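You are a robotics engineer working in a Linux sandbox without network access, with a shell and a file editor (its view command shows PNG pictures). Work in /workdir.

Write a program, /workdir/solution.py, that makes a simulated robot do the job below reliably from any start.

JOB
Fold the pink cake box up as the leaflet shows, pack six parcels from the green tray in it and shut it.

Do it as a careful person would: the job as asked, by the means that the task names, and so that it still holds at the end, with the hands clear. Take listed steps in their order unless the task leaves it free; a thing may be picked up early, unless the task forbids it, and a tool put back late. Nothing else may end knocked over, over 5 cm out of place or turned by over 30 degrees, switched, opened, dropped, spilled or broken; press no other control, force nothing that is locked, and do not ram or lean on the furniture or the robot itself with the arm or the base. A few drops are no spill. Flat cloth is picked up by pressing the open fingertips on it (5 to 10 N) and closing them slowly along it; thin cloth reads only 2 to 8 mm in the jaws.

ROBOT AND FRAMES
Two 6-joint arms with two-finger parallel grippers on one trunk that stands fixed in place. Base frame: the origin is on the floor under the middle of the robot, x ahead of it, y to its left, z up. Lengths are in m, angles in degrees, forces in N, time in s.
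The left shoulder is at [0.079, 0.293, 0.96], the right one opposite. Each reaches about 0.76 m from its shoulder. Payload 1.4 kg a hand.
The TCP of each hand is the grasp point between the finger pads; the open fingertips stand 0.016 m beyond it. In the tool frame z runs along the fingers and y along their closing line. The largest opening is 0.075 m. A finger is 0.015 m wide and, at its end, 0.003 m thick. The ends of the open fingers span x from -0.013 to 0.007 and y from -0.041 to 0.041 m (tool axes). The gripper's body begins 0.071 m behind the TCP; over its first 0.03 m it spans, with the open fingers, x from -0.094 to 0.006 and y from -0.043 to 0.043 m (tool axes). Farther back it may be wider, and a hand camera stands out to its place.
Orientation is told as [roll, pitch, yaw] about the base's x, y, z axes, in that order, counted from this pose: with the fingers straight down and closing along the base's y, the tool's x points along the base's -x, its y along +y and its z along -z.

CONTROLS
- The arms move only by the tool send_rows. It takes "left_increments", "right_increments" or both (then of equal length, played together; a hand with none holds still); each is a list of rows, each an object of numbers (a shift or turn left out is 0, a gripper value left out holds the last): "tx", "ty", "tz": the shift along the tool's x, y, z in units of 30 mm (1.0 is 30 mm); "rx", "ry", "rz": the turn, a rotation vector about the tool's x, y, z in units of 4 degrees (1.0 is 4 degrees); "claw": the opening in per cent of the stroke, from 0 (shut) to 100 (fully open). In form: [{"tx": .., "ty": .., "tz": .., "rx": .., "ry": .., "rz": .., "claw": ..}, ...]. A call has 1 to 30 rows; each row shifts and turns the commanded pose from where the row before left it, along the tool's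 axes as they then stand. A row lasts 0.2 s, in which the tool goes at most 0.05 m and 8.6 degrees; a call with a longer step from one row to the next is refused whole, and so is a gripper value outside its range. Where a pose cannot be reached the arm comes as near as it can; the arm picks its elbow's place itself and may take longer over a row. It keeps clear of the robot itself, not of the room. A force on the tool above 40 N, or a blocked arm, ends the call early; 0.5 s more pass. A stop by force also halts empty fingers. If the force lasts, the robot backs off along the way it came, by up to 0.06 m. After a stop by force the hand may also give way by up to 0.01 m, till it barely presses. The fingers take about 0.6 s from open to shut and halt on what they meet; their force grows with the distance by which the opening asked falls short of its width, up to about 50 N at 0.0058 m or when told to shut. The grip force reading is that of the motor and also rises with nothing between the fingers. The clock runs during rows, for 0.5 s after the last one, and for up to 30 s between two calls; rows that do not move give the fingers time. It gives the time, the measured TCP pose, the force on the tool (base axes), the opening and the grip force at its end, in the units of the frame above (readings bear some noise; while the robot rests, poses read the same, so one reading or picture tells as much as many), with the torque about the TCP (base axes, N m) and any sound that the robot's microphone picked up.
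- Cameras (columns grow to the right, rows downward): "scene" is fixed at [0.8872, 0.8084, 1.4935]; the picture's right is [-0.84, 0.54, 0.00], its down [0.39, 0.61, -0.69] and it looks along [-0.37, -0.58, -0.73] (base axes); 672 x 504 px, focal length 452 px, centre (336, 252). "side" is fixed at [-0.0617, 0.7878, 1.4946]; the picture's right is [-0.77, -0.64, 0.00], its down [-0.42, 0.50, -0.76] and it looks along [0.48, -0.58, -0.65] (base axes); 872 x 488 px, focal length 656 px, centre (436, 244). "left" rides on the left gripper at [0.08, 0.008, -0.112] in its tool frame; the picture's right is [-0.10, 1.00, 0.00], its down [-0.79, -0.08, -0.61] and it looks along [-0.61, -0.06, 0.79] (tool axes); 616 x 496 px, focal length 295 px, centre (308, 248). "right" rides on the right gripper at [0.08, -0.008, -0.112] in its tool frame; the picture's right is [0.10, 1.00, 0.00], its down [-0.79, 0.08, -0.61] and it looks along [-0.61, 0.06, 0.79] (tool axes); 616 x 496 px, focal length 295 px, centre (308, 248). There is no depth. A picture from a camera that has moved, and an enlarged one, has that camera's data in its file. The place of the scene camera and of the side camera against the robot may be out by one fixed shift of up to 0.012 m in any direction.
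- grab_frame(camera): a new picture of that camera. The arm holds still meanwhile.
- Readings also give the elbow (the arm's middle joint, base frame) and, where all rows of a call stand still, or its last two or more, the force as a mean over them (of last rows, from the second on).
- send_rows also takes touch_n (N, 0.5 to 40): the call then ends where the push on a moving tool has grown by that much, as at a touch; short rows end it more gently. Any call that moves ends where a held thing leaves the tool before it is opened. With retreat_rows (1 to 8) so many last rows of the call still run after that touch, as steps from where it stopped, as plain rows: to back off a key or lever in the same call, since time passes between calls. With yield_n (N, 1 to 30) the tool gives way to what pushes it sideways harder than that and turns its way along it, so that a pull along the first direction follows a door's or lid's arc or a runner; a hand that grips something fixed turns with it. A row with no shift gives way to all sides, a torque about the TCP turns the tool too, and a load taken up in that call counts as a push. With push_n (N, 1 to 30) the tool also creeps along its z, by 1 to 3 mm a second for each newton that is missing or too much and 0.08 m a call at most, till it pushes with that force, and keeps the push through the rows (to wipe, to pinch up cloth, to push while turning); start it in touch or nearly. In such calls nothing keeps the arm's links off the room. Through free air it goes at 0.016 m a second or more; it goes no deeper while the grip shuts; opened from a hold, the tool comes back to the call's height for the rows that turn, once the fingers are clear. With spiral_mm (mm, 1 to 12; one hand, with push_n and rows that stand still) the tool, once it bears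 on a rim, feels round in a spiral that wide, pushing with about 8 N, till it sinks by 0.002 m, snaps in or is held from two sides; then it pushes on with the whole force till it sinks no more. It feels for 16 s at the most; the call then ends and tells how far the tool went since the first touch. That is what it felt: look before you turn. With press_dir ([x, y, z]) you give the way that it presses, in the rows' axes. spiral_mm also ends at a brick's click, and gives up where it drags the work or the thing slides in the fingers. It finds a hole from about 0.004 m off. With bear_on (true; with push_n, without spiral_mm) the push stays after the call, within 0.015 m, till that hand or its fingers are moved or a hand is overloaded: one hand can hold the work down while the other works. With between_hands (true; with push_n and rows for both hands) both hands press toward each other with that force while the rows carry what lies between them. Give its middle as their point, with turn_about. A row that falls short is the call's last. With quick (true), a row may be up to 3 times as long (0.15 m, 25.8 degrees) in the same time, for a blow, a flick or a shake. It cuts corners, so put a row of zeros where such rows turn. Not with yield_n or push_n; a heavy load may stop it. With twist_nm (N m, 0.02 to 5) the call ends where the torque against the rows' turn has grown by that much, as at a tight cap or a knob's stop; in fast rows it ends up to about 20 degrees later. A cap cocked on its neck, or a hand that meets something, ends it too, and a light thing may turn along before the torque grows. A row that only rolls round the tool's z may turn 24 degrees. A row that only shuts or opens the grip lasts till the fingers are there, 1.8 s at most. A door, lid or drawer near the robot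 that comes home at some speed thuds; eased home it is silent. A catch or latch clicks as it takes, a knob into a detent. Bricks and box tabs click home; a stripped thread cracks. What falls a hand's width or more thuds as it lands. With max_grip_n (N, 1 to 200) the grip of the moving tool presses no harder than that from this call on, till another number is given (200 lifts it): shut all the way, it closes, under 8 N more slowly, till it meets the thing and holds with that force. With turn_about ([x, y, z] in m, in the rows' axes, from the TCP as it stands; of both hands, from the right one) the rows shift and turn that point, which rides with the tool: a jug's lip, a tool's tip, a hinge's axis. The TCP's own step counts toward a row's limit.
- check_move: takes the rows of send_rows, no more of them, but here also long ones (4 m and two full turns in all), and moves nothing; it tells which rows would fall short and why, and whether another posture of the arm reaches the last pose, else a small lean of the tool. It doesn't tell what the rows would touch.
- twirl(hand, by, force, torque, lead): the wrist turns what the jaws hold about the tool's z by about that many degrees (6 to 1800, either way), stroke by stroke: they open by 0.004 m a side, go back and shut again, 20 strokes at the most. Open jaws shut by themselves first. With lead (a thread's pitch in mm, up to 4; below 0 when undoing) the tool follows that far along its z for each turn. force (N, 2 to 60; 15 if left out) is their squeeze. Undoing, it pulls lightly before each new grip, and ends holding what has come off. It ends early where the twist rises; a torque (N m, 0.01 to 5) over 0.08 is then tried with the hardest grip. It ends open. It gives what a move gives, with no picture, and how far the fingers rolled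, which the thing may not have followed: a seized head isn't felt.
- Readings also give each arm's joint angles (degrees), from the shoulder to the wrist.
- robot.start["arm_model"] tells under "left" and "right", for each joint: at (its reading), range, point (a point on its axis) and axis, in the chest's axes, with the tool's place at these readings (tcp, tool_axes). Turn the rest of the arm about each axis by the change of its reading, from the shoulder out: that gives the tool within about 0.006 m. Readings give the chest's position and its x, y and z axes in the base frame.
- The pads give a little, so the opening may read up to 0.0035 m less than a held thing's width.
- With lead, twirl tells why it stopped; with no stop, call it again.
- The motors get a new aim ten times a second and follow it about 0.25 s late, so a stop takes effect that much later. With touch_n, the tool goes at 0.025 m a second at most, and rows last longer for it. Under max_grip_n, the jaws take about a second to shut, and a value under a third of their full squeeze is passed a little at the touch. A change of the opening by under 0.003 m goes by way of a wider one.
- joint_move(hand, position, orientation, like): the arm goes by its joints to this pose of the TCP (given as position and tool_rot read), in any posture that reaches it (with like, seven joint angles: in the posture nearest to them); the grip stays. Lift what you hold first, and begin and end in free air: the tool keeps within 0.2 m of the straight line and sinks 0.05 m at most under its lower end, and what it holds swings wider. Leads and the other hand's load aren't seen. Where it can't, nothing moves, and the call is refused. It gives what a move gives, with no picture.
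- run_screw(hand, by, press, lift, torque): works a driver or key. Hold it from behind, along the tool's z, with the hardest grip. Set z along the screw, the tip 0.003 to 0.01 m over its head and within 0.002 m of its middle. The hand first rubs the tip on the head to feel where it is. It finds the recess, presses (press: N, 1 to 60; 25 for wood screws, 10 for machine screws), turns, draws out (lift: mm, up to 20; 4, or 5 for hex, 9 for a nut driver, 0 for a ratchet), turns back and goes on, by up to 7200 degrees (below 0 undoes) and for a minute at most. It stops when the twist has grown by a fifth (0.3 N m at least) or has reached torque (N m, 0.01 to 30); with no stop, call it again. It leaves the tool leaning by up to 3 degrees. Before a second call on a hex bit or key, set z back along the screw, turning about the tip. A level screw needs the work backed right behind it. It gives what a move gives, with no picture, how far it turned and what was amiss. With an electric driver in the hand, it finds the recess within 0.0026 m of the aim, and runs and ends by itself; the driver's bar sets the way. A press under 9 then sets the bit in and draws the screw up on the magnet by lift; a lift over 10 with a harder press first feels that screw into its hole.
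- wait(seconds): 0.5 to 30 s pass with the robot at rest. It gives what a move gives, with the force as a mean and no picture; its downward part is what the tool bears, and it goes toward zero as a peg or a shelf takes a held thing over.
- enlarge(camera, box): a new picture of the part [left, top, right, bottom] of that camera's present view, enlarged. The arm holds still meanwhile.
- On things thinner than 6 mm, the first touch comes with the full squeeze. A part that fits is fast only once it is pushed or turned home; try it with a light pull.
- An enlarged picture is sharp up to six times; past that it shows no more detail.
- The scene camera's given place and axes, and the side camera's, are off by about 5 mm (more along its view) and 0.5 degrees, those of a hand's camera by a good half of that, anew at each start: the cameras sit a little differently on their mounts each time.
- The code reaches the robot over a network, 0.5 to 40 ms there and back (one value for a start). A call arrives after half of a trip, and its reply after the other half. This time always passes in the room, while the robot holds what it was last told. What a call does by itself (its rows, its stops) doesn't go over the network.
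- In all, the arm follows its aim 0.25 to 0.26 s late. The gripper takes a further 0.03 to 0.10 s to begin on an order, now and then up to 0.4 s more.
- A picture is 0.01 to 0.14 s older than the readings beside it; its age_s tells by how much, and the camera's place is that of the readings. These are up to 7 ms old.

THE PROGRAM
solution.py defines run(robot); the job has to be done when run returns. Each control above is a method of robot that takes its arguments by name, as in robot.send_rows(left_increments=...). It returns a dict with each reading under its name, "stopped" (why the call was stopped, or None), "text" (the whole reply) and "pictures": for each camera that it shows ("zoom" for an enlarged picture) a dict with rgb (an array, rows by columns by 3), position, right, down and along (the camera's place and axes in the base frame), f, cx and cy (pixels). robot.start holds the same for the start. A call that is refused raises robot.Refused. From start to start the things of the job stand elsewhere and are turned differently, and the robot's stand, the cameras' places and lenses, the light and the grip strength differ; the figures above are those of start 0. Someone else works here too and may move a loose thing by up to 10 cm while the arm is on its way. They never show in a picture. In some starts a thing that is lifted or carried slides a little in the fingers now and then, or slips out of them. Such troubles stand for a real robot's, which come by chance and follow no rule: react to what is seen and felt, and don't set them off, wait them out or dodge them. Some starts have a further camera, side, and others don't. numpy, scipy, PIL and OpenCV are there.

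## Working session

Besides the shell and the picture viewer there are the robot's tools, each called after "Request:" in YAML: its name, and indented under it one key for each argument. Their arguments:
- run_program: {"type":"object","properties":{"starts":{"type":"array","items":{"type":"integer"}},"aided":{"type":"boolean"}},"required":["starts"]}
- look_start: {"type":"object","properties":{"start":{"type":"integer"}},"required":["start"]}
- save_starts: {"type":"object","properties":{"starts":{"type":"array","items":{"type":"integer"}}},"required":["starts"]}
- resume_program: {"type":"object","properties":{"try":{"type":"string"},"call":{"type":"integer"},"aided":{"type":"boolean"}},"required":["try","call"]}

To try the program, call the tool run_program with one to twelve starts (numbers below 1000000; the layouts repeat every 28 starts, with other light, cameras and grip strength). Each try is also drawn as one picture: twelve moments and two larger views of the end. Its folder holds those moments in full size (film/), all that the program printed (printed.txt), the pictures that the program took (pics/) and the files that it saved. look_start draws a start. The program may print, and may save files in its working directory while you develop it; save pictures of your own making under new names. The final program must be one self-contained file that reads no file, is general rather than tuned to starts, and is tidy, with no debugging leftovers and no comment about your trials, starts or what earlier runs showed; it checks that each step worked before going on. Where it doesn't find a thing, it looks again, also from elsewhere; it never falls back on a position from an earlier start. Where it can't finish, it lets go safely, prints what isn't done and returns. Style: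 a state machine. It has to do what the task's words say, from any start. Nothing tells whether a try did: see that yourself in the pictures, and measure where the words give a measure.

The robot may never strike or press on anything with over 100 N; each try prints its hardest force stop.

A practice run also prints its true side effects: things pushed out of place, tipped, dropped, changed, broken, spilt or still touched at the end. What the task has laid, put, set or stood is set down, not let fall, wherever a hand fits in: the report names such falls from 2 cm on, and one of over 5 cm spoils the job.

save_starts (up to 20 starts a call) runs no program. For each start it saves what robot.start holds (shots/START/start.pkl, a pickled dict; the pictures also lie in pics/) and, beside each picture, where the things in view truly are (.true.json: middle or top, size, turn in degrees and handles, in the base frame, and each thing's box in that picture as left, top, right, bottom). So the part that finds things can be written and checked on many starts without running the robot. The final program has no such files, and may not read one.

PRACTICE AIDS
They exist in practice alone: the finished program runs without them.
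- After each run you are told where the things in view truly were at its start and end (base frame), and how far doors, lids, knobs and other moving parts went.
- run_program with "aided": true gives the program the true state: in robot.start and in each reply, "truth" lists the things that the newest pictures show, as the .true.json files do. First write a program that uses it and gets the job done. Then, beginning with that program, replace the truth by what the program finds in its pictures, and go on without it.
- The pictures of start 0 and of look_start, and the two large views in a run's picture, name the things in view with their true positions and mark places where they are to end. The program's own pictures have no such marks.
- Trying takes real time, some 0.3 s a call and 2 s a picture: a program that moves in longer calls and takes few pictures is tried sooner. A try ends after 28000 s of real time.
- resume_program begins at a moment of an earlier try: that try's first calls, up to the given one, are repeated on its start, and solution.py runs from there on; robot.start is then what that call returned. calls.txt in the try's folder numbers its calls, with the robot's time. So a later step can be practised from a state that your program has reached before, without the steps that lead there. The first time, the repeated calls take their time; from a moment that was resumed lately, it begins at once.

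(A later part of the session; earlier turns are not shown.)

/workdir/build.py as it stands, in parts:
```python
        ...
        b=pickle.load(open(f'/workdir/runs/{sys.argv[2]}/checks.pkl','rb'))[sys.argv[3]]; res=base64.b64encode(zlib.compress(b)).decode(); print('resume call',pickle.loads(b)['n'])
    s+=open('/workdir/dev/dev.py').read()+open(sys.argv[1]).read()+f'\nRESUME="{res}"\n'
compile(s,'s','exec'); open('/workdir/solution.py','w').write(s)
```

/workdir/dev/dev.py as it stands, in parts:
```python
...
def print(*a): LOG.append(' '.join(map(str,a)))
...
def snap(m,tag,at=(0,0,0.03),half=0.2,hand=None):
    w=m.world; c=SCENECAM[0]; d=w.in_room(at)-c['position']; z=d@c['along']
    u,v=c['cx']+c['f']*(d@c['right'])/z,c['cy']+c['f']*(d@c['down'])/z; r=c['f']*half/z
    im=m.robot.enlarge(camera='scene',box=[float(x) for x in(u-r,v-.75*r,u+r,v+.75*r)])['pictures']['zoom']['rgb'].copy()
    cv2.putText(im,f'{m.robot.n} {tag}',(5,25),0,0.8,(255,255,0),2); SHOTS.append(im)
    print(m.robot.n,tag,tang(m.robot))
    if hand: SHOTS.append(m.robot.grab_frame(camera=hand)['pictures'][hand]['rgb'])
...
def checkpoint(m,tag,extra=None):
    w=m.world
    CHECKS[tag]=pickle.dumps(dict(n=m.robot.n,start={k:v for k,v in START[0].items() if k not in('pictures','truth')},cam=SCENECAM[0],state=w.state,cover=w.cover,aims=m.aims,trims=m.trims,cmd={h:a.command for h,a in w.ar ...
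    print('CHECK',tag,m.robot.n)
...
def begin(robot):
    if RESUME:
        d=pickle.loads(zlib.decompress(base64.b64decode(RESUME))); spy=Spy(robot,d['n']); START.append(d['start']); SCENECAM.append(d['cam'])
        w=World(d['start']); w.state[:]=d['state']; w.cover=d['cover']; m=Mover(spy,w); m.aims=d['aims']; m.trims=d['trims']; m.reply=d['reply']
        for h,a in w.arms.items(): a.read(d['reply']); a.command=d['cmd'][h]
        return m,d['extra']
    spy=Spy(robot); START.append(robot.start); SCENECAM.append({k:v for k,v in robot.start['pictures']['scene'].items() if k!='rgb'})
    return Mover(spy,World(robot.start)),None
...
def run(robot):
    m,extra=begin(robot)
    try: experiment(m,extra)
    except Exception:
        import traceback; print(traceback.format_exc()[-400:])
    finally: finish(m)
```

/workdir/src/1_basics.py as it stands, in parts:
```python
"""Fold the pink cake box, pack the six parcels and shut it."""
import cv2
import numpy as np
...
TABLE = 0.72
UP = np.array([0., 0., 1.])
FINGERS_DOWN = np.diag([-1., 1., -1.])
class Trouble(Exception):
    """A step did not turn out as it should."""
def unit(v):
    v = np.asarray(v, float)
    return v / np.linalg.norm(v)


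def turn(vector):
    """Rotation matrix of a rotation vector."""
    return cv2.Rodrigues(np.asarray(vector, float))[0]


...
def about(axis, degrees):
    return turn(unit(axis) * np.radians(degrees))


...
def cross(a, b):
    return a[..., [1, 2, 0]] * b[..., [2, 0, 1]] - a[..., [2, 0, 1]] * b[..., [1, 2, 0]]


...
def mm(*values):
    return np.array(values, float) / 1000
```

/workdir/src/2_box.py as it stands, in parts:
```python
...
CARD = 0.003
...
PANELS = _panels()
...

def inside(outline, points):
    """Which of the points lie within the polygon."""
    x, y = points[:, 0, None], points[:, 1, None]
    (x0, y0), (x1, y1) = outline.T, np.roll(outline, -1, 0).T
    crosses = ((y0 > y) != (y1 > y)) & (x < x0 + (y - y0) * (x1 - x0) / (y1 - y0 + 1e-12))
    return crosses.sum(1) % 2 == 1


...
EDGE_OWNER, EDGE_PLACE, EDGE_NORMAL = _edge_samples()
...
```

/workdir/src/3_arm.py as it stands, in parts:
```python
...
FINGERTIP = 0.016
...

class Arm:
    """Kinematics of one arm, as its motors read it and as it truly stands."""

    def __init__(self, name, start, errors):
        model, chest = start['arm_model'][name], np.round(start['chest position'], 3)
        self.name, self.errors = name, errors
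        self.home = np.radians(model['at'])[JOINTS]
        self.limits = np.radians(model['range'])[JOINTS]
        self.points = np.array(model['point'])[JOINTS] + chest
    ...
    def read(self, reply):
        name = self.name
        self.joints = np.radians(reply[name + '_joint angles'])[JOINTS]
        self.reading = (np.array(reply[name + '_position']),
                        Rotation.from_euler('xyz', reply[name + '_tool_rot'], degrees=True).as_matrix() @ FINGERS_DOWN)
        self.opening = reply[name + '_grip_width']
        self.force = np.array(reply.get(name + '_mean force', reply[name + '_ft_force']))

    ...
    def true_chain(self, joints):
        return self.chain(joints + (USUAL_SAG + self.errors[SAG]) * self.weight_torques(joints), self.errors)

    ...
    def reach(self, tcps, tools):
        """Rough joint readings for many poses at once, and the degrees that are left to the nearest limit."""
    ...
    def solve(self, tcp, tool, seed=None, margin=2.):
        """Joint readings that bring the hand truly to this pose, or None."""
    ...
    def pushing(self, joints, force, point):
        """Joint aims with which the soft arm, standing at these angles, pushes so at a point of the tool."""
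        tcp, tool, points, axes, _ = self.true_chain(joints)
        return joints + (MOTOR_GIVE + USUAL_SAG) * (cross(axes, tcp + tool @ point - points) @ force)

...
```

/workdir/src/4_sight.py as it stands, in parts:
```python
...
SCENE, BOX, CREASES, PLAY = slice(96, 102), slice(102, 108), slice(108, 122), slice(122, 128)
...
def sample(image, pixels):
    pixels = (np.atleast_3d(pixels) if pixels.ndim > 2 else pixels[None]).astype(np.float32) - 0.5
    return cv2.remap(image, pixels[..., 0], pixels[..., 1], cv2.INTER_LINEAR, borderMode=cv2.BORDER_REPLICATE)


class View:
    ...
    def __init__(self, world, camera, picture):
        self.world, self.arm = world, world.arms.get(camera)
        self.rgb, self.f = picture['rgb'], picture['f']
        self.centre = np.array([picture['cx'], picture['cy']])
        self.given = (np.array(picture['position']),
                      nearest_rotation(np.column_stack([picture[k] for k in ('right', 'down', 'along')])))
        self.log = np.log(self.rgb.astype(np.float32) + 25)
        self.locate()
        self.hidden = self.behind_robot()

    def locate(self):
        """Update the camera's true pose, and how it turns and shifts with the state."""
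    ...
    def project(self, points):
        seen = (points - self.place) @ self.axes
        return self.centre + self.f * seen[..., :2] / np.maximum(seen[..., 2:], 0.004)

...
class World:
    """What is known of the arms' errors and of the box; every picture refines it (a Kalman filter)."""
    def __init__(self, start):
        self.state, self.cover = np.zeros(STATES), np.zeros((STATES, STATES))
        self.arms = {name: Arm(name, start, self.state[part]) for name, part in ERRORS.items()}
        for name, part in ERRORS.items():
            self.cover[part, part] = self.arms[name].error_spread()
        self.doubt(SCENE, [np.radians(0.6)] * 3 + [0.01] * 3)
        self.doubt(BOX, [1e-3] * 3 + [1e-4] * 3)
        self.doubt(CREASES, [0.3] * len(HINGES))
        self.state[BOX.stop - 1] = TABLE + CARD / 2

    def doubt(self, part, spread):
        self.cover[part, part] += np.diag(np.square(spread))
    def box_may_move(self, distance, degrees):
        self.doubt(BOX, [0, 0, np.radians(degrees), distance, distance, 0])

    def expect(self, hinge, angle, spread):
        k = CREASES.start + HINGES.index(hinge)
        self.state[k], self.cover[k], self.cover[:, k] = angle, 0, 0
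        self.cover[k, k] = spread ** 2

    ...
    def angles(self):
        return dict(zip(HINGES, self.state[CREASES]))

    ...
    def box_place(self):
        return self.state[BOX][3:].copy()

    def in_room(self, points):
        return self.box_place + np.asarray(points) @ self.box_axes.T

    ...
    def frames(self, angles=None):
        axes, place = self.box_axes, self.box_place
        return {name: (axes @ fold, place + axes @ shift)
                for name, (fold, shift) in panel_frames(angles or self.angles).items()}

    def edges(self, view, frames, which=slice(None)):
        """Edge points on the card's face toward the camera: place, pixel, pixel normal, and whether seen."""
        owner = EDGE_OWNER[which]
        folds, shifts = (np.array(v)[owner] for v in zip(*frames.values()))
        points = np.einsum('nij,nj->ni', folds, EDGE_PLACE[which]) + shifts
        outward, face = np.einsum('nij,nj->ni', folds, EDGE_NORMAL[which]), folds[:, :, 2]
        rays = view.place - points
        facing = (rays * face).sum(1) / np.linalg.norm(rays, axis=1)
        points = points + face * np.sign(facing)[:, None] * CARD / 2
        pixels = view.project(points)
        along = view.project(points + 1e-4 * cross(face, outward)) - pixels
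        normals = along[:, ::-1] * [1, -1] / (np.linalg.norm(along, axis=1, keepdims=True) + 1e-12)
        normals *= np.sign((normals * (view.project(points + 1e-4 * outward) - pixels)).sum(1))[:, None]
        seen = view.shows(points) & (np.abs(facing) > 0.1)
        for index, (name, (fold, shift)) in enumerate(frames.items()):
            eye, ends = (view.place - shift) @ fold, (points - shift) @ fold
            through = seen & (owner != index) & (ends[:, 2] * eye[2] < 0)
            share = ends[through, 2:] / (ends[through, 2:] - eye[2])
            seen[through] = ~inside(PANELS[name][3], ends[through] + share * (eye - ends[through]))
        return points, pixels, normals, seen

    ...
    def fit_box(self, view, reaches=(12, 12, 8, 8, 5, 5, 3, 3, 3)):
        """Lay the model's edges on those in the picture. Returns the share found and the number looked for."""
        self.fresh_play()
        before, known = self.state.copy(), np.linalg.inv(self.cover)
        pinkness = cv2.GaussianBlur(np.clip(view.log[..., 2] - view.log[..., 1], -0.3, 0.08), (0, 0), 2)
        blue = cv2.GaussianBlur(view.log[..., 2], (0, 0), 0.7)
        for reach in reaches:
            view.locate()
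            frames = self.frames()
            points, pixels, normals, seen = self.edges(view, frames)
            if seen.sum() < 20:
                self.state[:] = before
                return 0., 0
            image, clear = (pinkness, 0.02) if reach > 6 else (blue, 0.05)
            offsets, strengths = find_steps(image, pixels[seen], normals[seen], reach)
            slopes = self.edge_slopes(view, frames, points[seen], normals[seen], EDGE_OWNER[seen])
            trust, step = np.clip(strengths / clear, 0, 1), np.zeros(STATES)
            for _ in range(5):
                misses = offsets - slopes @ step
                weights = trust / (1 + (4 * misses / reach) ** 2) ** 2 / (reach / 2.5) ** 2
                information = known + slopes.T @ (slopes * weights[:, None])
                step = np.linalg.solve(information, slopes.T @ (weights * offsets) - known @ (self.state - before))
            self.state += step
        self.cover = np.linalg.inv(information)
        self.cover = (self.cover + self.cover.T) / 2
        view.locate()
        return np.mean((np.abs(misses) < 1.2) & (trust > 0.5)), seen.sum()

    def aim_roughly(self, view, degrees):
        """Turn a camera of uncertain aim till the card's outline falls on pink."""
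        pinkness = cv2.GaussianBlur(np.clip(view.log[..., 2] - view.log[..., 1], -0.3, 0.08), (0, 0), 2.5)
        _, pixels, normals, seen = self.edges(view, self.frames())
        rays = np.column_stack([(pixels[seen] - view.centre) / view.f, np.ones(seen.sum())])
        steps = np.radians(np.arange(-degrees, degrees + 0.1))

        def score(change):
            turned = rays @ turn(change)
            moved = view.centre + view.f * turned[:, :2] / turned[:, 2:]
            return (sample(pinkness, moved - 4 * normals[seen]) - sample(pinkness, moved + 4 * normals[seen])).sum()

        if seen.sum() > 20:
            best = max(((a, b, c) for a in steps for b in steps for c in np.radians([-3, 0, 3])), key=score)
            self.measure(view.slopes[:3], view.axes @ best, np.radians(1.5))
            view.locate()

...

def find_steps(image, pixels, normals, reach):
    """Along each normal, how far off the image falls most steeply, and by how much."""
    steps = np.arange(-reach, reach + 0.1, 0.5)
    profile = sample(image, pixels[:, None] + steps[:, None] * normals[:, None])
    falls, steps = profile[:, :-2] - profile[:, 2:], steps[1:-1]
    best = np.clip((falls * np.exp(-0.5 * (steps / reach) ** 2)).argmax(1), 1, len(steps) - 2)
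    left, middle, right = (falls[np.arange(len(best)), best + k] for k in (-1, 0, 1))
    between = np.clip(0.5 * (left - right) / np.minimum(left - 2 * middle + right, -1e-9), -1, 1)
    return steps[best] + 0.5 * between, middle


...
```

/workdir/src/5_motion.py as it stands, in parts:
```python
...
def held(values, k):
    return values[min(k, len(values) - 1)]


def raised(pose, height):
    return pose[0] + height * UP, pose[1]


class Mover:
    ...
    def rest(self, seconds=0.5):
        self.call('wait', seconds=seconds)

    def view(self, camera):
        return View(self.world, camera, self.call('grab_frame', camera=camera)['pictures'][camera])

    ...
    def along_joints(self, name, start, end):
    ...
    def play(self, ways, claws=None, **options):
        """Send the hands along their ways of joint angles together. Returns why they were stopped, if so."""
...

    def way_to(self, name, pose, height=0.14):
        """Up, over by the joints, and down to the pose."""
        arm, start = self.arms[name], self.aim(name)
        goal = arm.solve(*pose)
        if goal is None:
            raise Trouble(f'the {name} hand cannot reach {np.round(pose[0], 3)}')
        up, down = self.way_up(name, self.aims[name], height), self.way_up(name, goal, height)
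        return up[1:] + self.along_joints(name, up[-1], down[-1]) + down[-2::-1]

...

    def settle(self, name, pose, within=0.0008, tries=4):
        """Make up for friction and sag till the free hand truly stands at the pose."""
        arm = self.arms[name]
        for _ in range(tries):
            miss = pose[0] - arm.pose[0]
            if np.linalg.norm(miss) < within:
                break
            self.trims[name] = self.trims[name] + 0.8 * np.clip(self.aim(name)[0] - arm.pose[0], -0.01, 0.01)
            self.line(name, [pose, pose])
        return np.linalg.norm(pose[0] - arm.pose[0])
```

```bash
cd /workdir
git init -q . 2>/dev/null; printf 'runs\nshots\npics\nstart0\nsolution.py\n' > .gitignore; git add -A >/dev/null 2>&1; git -c user.name=a -c user.email=a@b commit -qm base 2>&1 | tail -1
git mv src/5_motion.py src/6_motion.py
python3 - <<'E'
s=open('src/3_arm.py').read()
s=s.replace('''class Arm:''','''def _outline_points(sections, spacing):
    """Points round a body that is given by its cross-sections: z, least and most x, least and most y."""
    sections, points = np.array(sections, float), []
    for z in np.linspace(sections[0, 0], sections[-1, 0], int(np.ptp(sections[:, 0]) / spacing) + 2):
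        x0, x1, y0, y1 = (np.interp(z, sections[:, 0], column) for column in sections.T[1:])
        xs, ys = (np.linspace(a, b, int((b - a) / spacing) + 2) for a, b in ((x0, x1), (y0, y1)))
        points += [(x, y, z) for x in xs for y in ys if x in (x0, x1) or y in (y0, y1) or z == sections[-1, 0]]
    return np.array(points) / 1000


FINGER_SKIN = _outline_points([(-66, -94, 6, 0, 24), (-48, -94, 6, 0, 20), (-40, -65, 6, 0, 17), (-26, -45, 6, 0, 12),
                               (-6, -26, 6, 0, 7), (16, -7, 6, 0, 3)], 9)
BODY_SKIN = np.vstack([_outline_points([(-100, -96, 7, -45, 45), (-64, -96, 7, -45, 45)], 12),
                       _outline_points([(-225, -90, 0, -40, 40), (-100, -90, -5, -35, 35)], 18),
                       _outline_points([(-134, 0, 100, -22, 22), (-96, 0, 100, -22, 22)], 12)])


def hand_skin(opening):
    """Points all over the hand, and the gap that each should keep from other things."""
    finger = FINGER_SKIN + [0, opening / 2, 0]
    points = np.vstack([finger, finger * [1, -1, 1], BODY_SKIN])
    return points, np.clip(0.12 * (FINGERTIP - points[:, 2]) - 0.001, -0.003, 0.01)


class Arm:''')
open('src/3_arm.py','w').write(s)

s=open('src/2_box.py').read()
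s=s.replace('''def inside(''','''def carried_by(hinges):
    """The panels that move when these creases are folded."""
    moved = set(hinges)
    for name, (parent, *_) in PANELS.items():
        if parent in moved:
            moved.add(name)
    return moved


def inside(''')
open('src/2_box.py','w').write(s)

s=open('src/4_sight.py').read()
s=s.replace('''        self.locate()
        self.hidden''','''        self.pinkness = np.clip(self.log[..., 2] - self.log[..., 1], -0.3, 0.08)
        self.locate()
        self.hidden''')
s=s.replace("cv2.GaussianBlur(np.clip(view.log[..., 2] - view.log[..., 1], -0.3, 0.08),","cv2.GaussianBlur(view.pinkness,")
s=s.replace('''    def aim_roughly(''','''    def search_box(self, view, distance, degrees, loose):
        """Try places and turns of the box, then angles of the loose creases, for the best match with the picture."""
        cardness = cv2.GaussianBlur(view.pinkness / 0.15 + view.log[..., 2] / 0.6, (0, 0), 1.3)

        def match(pixels, normals):
            contrast = sample(cardness, pixels - 3 * normals) - sample(cardness, pixels + 3 * normals)
            return (np.clip(contrast, -0.3, 1) - 0.25).sum(-1)

        moved = np.isin(EDGE_OWNER, [list(PANELS).index(name) for name in carried_by(loose)])
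        points, _, normals, seen = self.edges(view, self.frames(), ~moved)
        if distance and seen.sum() > 20:
            points, normals = (v[seen][::1 + seen.sum() // 150] for v in (points, normals))
            steps, middle, best = np.arange(-distance, distance + 1e-4, 0.002), points.mean(0), (-np.inf,)
            shifts = np.stack(np.meshgrid(steps, steps, [0.]), -1).reshape(-1, 3)
            for yaw in np.arange(-degrees, degrees + 0.1):
                turned = middle + (points - middle) @ about(UP, yaw).T
                scores = (match(view.project(turned + shifts[:, None]), normals)
                          - 5 * np.linalg.norm(shifts, axis=1) / distance - 5 * abs(yaw) / degrees)
                if scores.max() > best[0]:
                    best = scores.max(), shifts[scores.argmax()], yaw
            self.state[BOX][3:] = middle + about(UP, best[2]) @ (self.box_place - middle) + best[1]
            self.state[BOX][2] += np.radians(best[2])
            self.box_may_move(0.004, 1.5)
        for hinge, (least, most) in loose.items():
            mine = np.isin(EDGE_OWNER, [list(PANELS).index(name) for name in carried_by([hinge])])

            def score(angle):
                _, pixels, normals, seen = self.edges(view, self.frames({**self.angles, hinge: angle}), mine)
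                return match(pixels[seen], normals[seen])[0] if seen.any() else -5.

            self.expect(hinge, max(np.arange(least, most + 0.1, 2), key=score), 4)

    def aim_roughly(''')
s=s.replace('''    def edges(self''','''    def gaps(self, points, ignore=(), angles=None):
        """How far the points are from the table and the things on it."""
        gaps = points[..., 2] - TABLE - CARD
        for name, (fold, shift) in self.frames(angles).items():
            outline = PANELS[name][3]
            if name not in ignore and (outline @ fold[2, :2]).max() + shift[2] > TABLE + 0.006:
                low, high = np.r_[outline.min(0), -CARD / 2], np.r_[outline.max(0), CARD / 2]
                gaps = np.minimum(gaps, gap_to_block((points - shift) @ fold, low, high))
        for place, axes, half in self.blocks.values():
            gaps = np.minimum(gaps, gap_to_block((points - place) @ axes, -half, half))
        return gaps

    def room_for(self, tcps, tools, opening, ignore=(), angles=None):
        """For each pose of a hand, the room that it has to spare; below 0 it comes too near to something."""
        skin, needed = hand_skin(opening)
        return (self.gaps(tcps[..., None, :] + skin @ np.swapaxes(tools, -1, -2), ignore, angles) - needed).min(-1)

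    def edges(self''')
s=s.replace('''        self.state[BOX.stop - 1] = TABLE + CARD / 2
''','''        self.state[BOX.stop - 1] = TABLE + CARD / 2
        self.blocks = {}
''')
s=s.replace('''def find_steps(''','''def gap_to_block(points, low, high):
    beyond = np.maximum(low - points, points - high)
    return np.linalg.norm(np.maximum(beyond, 0), axis=-1) + np.minimum(beyond.max(-1), 0)


def find_steps(''')
open('src/4_sight.py','w').write(s)

s=open('src/6_motion.py').read()
a=s.index("    def way_to(")
s=s[:a]+'''    def follow(self, name, poses, openings=None, pushes=None, **options):
        """One row for each pose; a push is a force and the point of the tool that exerts it."""
        arm, joints, way = self.arms[name], None, []
        for k, pose in enumerate(poses):
            joints = arm.solve(*pose, joints)
            if joints is None:
                raise Trouble(f'the {name} hand cannot reach {np.round(pose[0], 3)}')
            way.append(joints if pushes is None else arm.pushing(joints, *held(pushes, k)))
        return self.play({name: way}, None if openings is None else {name: openings}, **options)

    def way_to(self, name, pose, opening):
        """By the joints to the pose, as low over the table as is clear."""
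        arm = self.arms[name]
        goal = arm.solve(*pose)
        if goal is None:
            raise Trouble(f'the {name} hand cannot reach {np.round(pose[0], 3)}')
        for height in (0., 0.08, 0.12, 0.17, 0.23, 0.3):
            up, down = self.way_up(name, self.aims[name], height), self.way_up(name, goal, height)
            over = self.along_joints(name, up[-1], down[-1])
            tcps, tools = map(np.array, zip(*(arm.true_chain(joints)[:2] for joints in up[-1:] + over)))
            halfway = (tcps[1:] + tcps[:-1]) / 2
            rooms = np.r_[self.world.room_for(tcps, tools, opening), self.world.room_for(halfway, tools[1:], opening)]
            if rooms.min() > min(0.02, 0.003 + 0.15 * np.linalg.norm(tcps[-1] - tcps[0]) + 0.02 * np.abs(goal - up[0]).max()):
                break
        return up[1:] + over + down[-2::-1]

    def way_up(self, name, joints, height):
        arm, way = self.arms[name], [joints]
        tcp, tool = arm.true_chain(joints)[:2]
        rise = TABLE + height - tcp[2]
        for lift in np.linspace(0, rise, int(np.ceil(max(rise, 0) / 0.025)) + 1)[1:]:
            higher = arm.solve(tcp + lift * UP, tool, way[-1])
            way.append(way[-1] + [0, -0.06, 0, 0, 0, 0] if higher is None else higher)
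        return way

    def travel(self, name, pose, opening=None):
        way = self.way_to(name, pose, self.arms[name].opening if opening is None else opening)
        return self.play({name: way + way[-1:]}, None if opening is None else {name: opening}, max_grip_n=200)

'''+s[s.index("    def settle("):]
open('src/6_motion.py','w').write(s)
E
cat > src/7_folds.py <<'E'


# ---------------------------------------------------------------- folding a flap with one hand
WIDE = 0.074
# For each flap that lies flat at first: its length, and the stretch of its hinge that has a straight edge.
FLAPS = {'near': (0.04905, -0.068, 0.068), 'far': (0.04905, -0.068, 0.068),
         'near wing': (0.041, 0.199, 0.263), 'far wing': (0.041, -0.263, -0.199),
         'tuck': (0.04, -0.06, 0.06), 'rim': (0.0523, -0.02, 0.02)}


def ray(degrees):
    return np.array([np.cos(np.radians(degrees)), np.sin(np.radians(degrees))])


def fold_for(rest):
    """How far a crease must be folded, and held, to spring back to this angle."""
    return (rest + 6.2) / 0.648


class Section:
    """The plane across a crease, in which a hand with its jaws across that crease works.

    Points are (outward, up) from the hinge; with a tilt above 0 the fingers point outward. The hand may also be
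    pitched along the hinge, and flipped. Its inner finger is the one on the parent panel's side.
    """

    def __init__(self, world, hinge, hand, offset, pitch, flip):
        parent, point, out, _ = PANELS[hinge]
        fold, shift = world.frames()[parent]
        self.hinge, self.hand, self.offset, self.pitch, self.flip = hinge, hand, offset, pitch, flip
        self.out = unit((fold @ out) * [1, 1, 0])
        self.along = cross(self.out, UP)
        self.origin = fold @ point + shift + offset * self.along
        self.origin[2] = TABLE + CARD / 2
        self.upright = about(self.out, pitch) @ np.column_stack([-flip * self.along, flip * self.out, -UP])
        self.corner = 0. if pitch == 0 else 0.005 if self.upright[2, 0] < 0 else -0.006

    def inner_tip(self, opening):
        return np.array([self.corner, -self.flip * opening / 2, FINGERTIP])

    def pose(self, point, tilt, opening):
        """The pose that puts the inner fingertip at this point."""
        tool = about(self.along, tilt) @ self.upright
        return self.origin + point[0] * self.out + point[1] * UP - tool @ self.inner_tip(opening), tool

    def press(self, force, opening, outer_share=0.):
        return -force * UP, self.inner_tip((opening + CARD) * (1 - 2 * outer_share))


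def foothold(inset, tilt):
    """Where the inner fingertip stands on the parent panel."""
    return np.array([-inset, CARD / 2 + 0.003 * max(0, ray(tilt)[1])])


def nip_span(length, angle, tilt, inset):
    """The opening at which the outer finger bears on the flap, and how far up that finger the flap's edge lies."""
    foot, outside = foothold(inset, tilt), ray(angle - 90)
    edge = length * ray(angle) + CARD / 2 * outside - foot
    opening = edge @ ray(tilt) if angle < 90 + tilt else (CARD / 2 - foot @ outside) / (ray(tilt) @ outside)
    return opening, edge @ ray(tilt + 90)


def nip_path(length, start, goal, inset, most_tilt):
    """Flap angle, tilt and opening, row by row.

    While the flap is low, its edge cannot slide on the outer finger, so the hand tilts about the inner fingertip
    and carries it. Once the flap is steep to the finger, shutting the jaws folds it on.
    """
    depth = max(nip_span(length, start, 0, inset)[1], 0)
    path, tilt = [], 0.
    for angle in np.linspace(start, goal, int((goal - start) / 4) + 2):
        tilts = np.arange(tilt, most_tilt + 0.1, 0.25)
        depths = np.array([nip_span(length, angle, t, inset)[1] for t in tilts])
        carrying, deep = tilts[depths <= depth], tilts[depths >= 0.013]
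        if angle - tilt > 58 and len(deep):
            tilt = min(max(tilt, angle - 62), deep[-1], tilt + 5)
        elif len(carrying):
            tilt = carrying[0]
        elif angle - tilt < 54:
            break
        if angle > 90 + tilt and inset * ray(tilt)[1] < 0.023:
            break
        path.append((angle, tilt, nip_span(length, angle, tilt, inset)[0]))
    return path


def plan_nip(world, hinge, start, goal):
    """The section and path by which the flap can be folded farthest."""
    length, first, last = FLAPS[hinge]
    inset = min(0.05, WIDE - 0.005 - length * ray(start)[0])
    tilts, options = np.arange(-4, 57, 5), []
    paths = {tilt: nip_path(length, start, goal, inset, tilt) for tilt in tilts[5:]}
    for offset, pitch, flip in product(np.linspace(first, last, 5), (0, 12, -12, 24, -24), (1, -1)):
        section = Section(world, hinge, 'left', offset, pitch, flip)
        tcps, tools = map(np.array, zip(*(section.pose(foothold(inset, t), t, WIDE - t / 3000) for t in tilts)))
        joints, slack = world.arms['left'].reach(tcps, tools)
        free = (slack > 5) & (np.abs(joints - joints[0]).max(1) < 2.5)
        if free[:6].all():
            free &= world.room_for(tcps, tools, 0.065, carried_by([hinge])) > 0
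            for k in range(5, int(np.cumprod(free).sum())):
                worth = (paths[tilts[k]][-1][0] - 0.25 * abs(pitch) - 0.3 * tilts[k] + 0.4 * min(slack[:k + 1].min(), 20)
                         - 60 * abs(offset - (first + last) / 2))
                options.append((worth, section, paths[tilts[k]]))
    if not options:
        raise Trouble(f'the {hinge} flap is out of reach')
    return (*max(options, key=lambda option: option[0])[1:], inset)


def nip(mover, section, path, inset, hold):
    """Pin the parent panel with one fingertip, and fold the flap with the other."""
    hand, arm, length = section.hand, mover.arms[section.hand], FLAPS[section.hinge][0]
    start, _, span = path[0]
    lean, share = (-3., 0.2) if start < 4 else (0., 0.)

    def over(height, opening=WIDE):
        return section.pose(foothold(inset, 0) + [0, height], lean, opening)

    edge = length * ray(start)[1]
    mover.travel(hand, over(edge + 0.012), WIDE)
    mover.settle(hand, over(edge + 0.008), 0.001)
    descent = [over(height) for height in np.linspace(edge + 0.008, 0.003, int(edge / 0.012) + 2)[1:]]
    mover.follow(hand, descent + [over(0)] * 3, None,
                 [section.press(force, WIDE, share) for force in [0] * (len(descent) + 1) + [5]])
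    force = 21 - np.clip(arm.force[2] - 5, -6, 9)
    trace(mover, section, 'touch')
    shut = span - 0.005
    mover.follow(hand, [over(0, span - 0.002)] * 6, [shut],
                 [section.press(force - less, span, share) for less in (12, 12, 12, 7, 3, 0)])
    trace(mover, section, 'shut %.0f' % force)
    claws, claw = [], shut - 0.004
    for angle, _, opening in path:
        wanted = opening - np.interp(angle, [80, 115], [0.009, 0.003])
        claws.append(claw := wanted if wanted < claw - 0.0032 else claw)
    poses = [section.pose(foothold(inset, tilt), tilt, opening - 0.002) for _, tilt, opening in path]
    pushes = [section.press(force, opening) for *_, opening in path]
    low = sum(angle < 90 for angle, *_ in path)
    if low:
        mover.follow(hand, [over(0, span - 0.002)] * 2 + poses[:low], claws[:1] * 2 + claws[:low],
                     [section.press(force, span, share)] * 2 + pushes[:low], max_grip_n=11)
        trace(mover, section, '%.0f' % path[low - 1][0])
    if poses[low:]:
        mover.follow(hand, poses[low:], claws[low:], pushes[low:], max_grip_n=200)
        trace(mover, section, '%.0f/%.0f' % (path[-1][0], claws[-1] * 1e3))
    mover.rest(hold)
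    trace(mover, section, 'held')
    _, tilt, opening = path[-1]
    openings = np.linspace(opening, WIDE, int((WIDE - opening) / 0.012) + 2)[1:]
    tilts = np.linspace(tilt, 8, int(tilt / 7) + 3)
    mover.follow(hand, [section.pose(foothold(inset, tilt), tilt, o) for o in openings]
                 + [section.pose(foothold(inset, t) + [0, 0.002 * max(0, k - 2)], t, WIDE) for k, t in enumerate(tilts)]
                 + [section.pose([-inset, height], 8, WIDE) for height in (0.03, 0.05, 0.07, 0.07, 0.07)],
                 openings, [section.press(force * part, o) for part, o in [(0.8, o) for o in openings]
                            + [(0.5, WIDE), (0.2, WIDE), (0, WIDE)]], max_grip_n=200)
E
sed -i 's/^import cv2$/from itertools import product\n\nimport cv2/' src/1_basics.py
cat > dev/common.py <<'E'

SHORT={'near':'left side','far':'right side','near wing':'left lid wing','far wing':'right lid wing','rim':'wall top','inner':'inner wall','front':'front wall','back':'back wall','near front ear':'left front ear','far front ear':'right front ear','near back ear':'left back ear','far back ear':'right back ear','lid':'box lid','tuck':'tuck'}
def now(m,part):
    r=[t['now'] for t in m.robot.truth or [] if t['name'].endswith(SHORT.get(part,part))]
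    return r[0] if r else None
def boxtruth(m): return [(t['centre'][:2],t['yaw']) for t in m.robot.truth or [] if t['name']=='pink cake box']
def trace(m,c,tag=''):
    h=c.hand; a=m.arms[h]; p,R=a.pose
    T=[(p+R@c.inner_tip(k*a.opening)-c.origin)*1e3 for k in(1,-1)]
    print('  ',m.robot.n,h[0],tag,'A',*[np.array([t@c.out,t[2]]).round(1) for t in T],'t %.0f'%np.degrees(np.arctan2(R[:,2]@c.out,-R[2,2])),'F',np.array([a.force@c.out,a.force[2]]).round(),'w',a.opening,m.reply[h+'_finger_force'],'=',now(m,c.hinge))
def hp(w,tip,heading,lean=(0,0),at=(0,0)):
    """tip: mm box frame (z over table); lean: fingers point toward +x,+y by degrees; at: tool x,y of ref point (mm)"""
    R=about(UP,np.degrees(w.state[BOX][2]))@turn(np.radians([lean[1],-lean[0],0]))@about(UP,heading)@FINGERS_DOWN
    p=w.in_room(mm(tip[0],tip[1],0)); p[2]=TABLE+tip[2]/1000
    return p-R@mm(at[0],at[1],16),R
def park(m,h):
    s=1 if h=='left' else -1
    m.travel(h,(np.array([0.28,s*0.42,0.93]),about(UP,s*25)@FINGERS_DOWN))
def look(m,h,loose={},d=0.02):
    w=m.world; v=m.view(h); w.search_box(v,d,4,loose); f=w.fit_box(v,(8,5,5,3,3,3))
    print(m.robot.n,'fit %.2f %d'%f,(w.box_place[:2]*1e3).round(1),'%.1f'%np.degrees(w.state[BOX][2]),boxtruth(m),{k:(round(float(w.angles[k]),1),now(m,k)) for k in loose})
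    return f
def drag(m,h,dx,dy,at=(0,0)):
    w=m.world; p=hp(w,(*at,3),0,(0,0)); m.travel(h,raised(p,.01),0.); push=[(-UP*6,mm(0,0,16))]
    m.follow(h,[p]*3,None,push); d=np.array([dx,dy,0]); n=int(np.linalg.norm(d)/.008)+1
    m.follow(h,[(p[0]+d*k/n,p[1]) for k in range(1,n+1)],None,[(-UP*6+3*unit(d),mm(0,0,16))]); got=m.arms[h].pose[0]-p[0]
    m.follow(h,[m.arms[h].pose]*2+[raised(m.arms[h].pose,z) for z in(.01,.04,.08,.1,.1,.1)]); w.state[BOX][3:5]+=got[:2]; print('dragged',got*1e3); look(m,h,d=.03)
def fold(m,hinge,rest,tries=5):
    w=m.world
    for k in range(tries):
        a=w.angles[hinge]
        if a>rest-4: return True
        t0=time.time(); c,path,inset=plan_nip(w,hinge,max(a,0),fold_for(rest)); print('nip',hinge,'s %.0f p %d f %d'%(c.offset*1e3,c.pitch,c.flip),'inset %.0f'%(inset*1e3),np.round(path[-1],3),'%.1fs'%(time.time()-t0))
        nip(m,c,path,inset,8 if path[-1][0]>110 else 3); look(m,'left',{hinge:(max(a-6,0),0.65*path[-1][0]+10)})
import time
E
cat > dev/e9.py <<'E'
def experiment(m,extra):
    w=m.world
    w.blocks['tray']=(np.array([.399,-.268,.72]),about(UP,86),mm(100,130,25))
    drag(m,'left',-.04,.06)
    fold(m,'near',93); checkpoint(m,'near'); snap(m,'near')
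    fold(m,'far',93); checkpoint(m,'far'); snap(m,'far')
E
python3 - <<'E'
s=open('/workdir/dev/dev.py').read()
s=s.replace("cover=w.cover,","cover=w.cover,blocks=w.blocks,").replace("w.cover=d['cover'];","w.cover=d['cover']; w.blocks=d.get('blocks',{});")
s=s.replace("print(traceback.format_exc()[-400:])","print('\\n'.join(l[:150] for l in traceback.format_exc().split('\\n')[-9:] if '^^' not in l))")
open('/workdir/dev/dev.py','w').write(s)
E
./b e9 008_start18 cal
cat > /tmp/t.py <<'E'
exec(open('/workdir/dev/lib.py').read())
st=pickle.load(open(f'/workdir/shots/18/start.pkl','rb')); w=World(st); w.state[BOX][2:5]=[.09,.39,.17]
for h in FLAPS:
  for a in(0,25,42,65):
    t=time.time(); c,path,inset=plan_nip(w,h,a,153); print(h,a,c.offset,c.pitch,c.flip,round(inset,3),np.round(path[-1],3),len(path),round(time.time()-t,1))
E
python3 /tmp/t.py
```

```text
bash: line 99: git: command not found
resume call 29bash: git: command not found
Traceback (most recent call last):
  File "<stdin>", line 111, in <module>
FileNotFoundError: [Errno 2] No such file or directory: 'src/6_motion.py'
Traceback (most recent call last):
  File "/tmp/t.py", line 5, in <module>
    t=time.time(); c,path,inset=plan_nip(w,h,a,153); print(h,a,c.offset,c.pitch,c.flip,round(inset,3),np.round(path[-1],3),len(path),round(time.time()-t,1))
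                                ~~~~~~~~^^^^^^^^^^^
  File "/workdir/src/7_folds.py", line 105, in plan_nip
    raise Trouble(f'the {hinge} flap is out of reach')
Trouble: the near flap is out of reach
```

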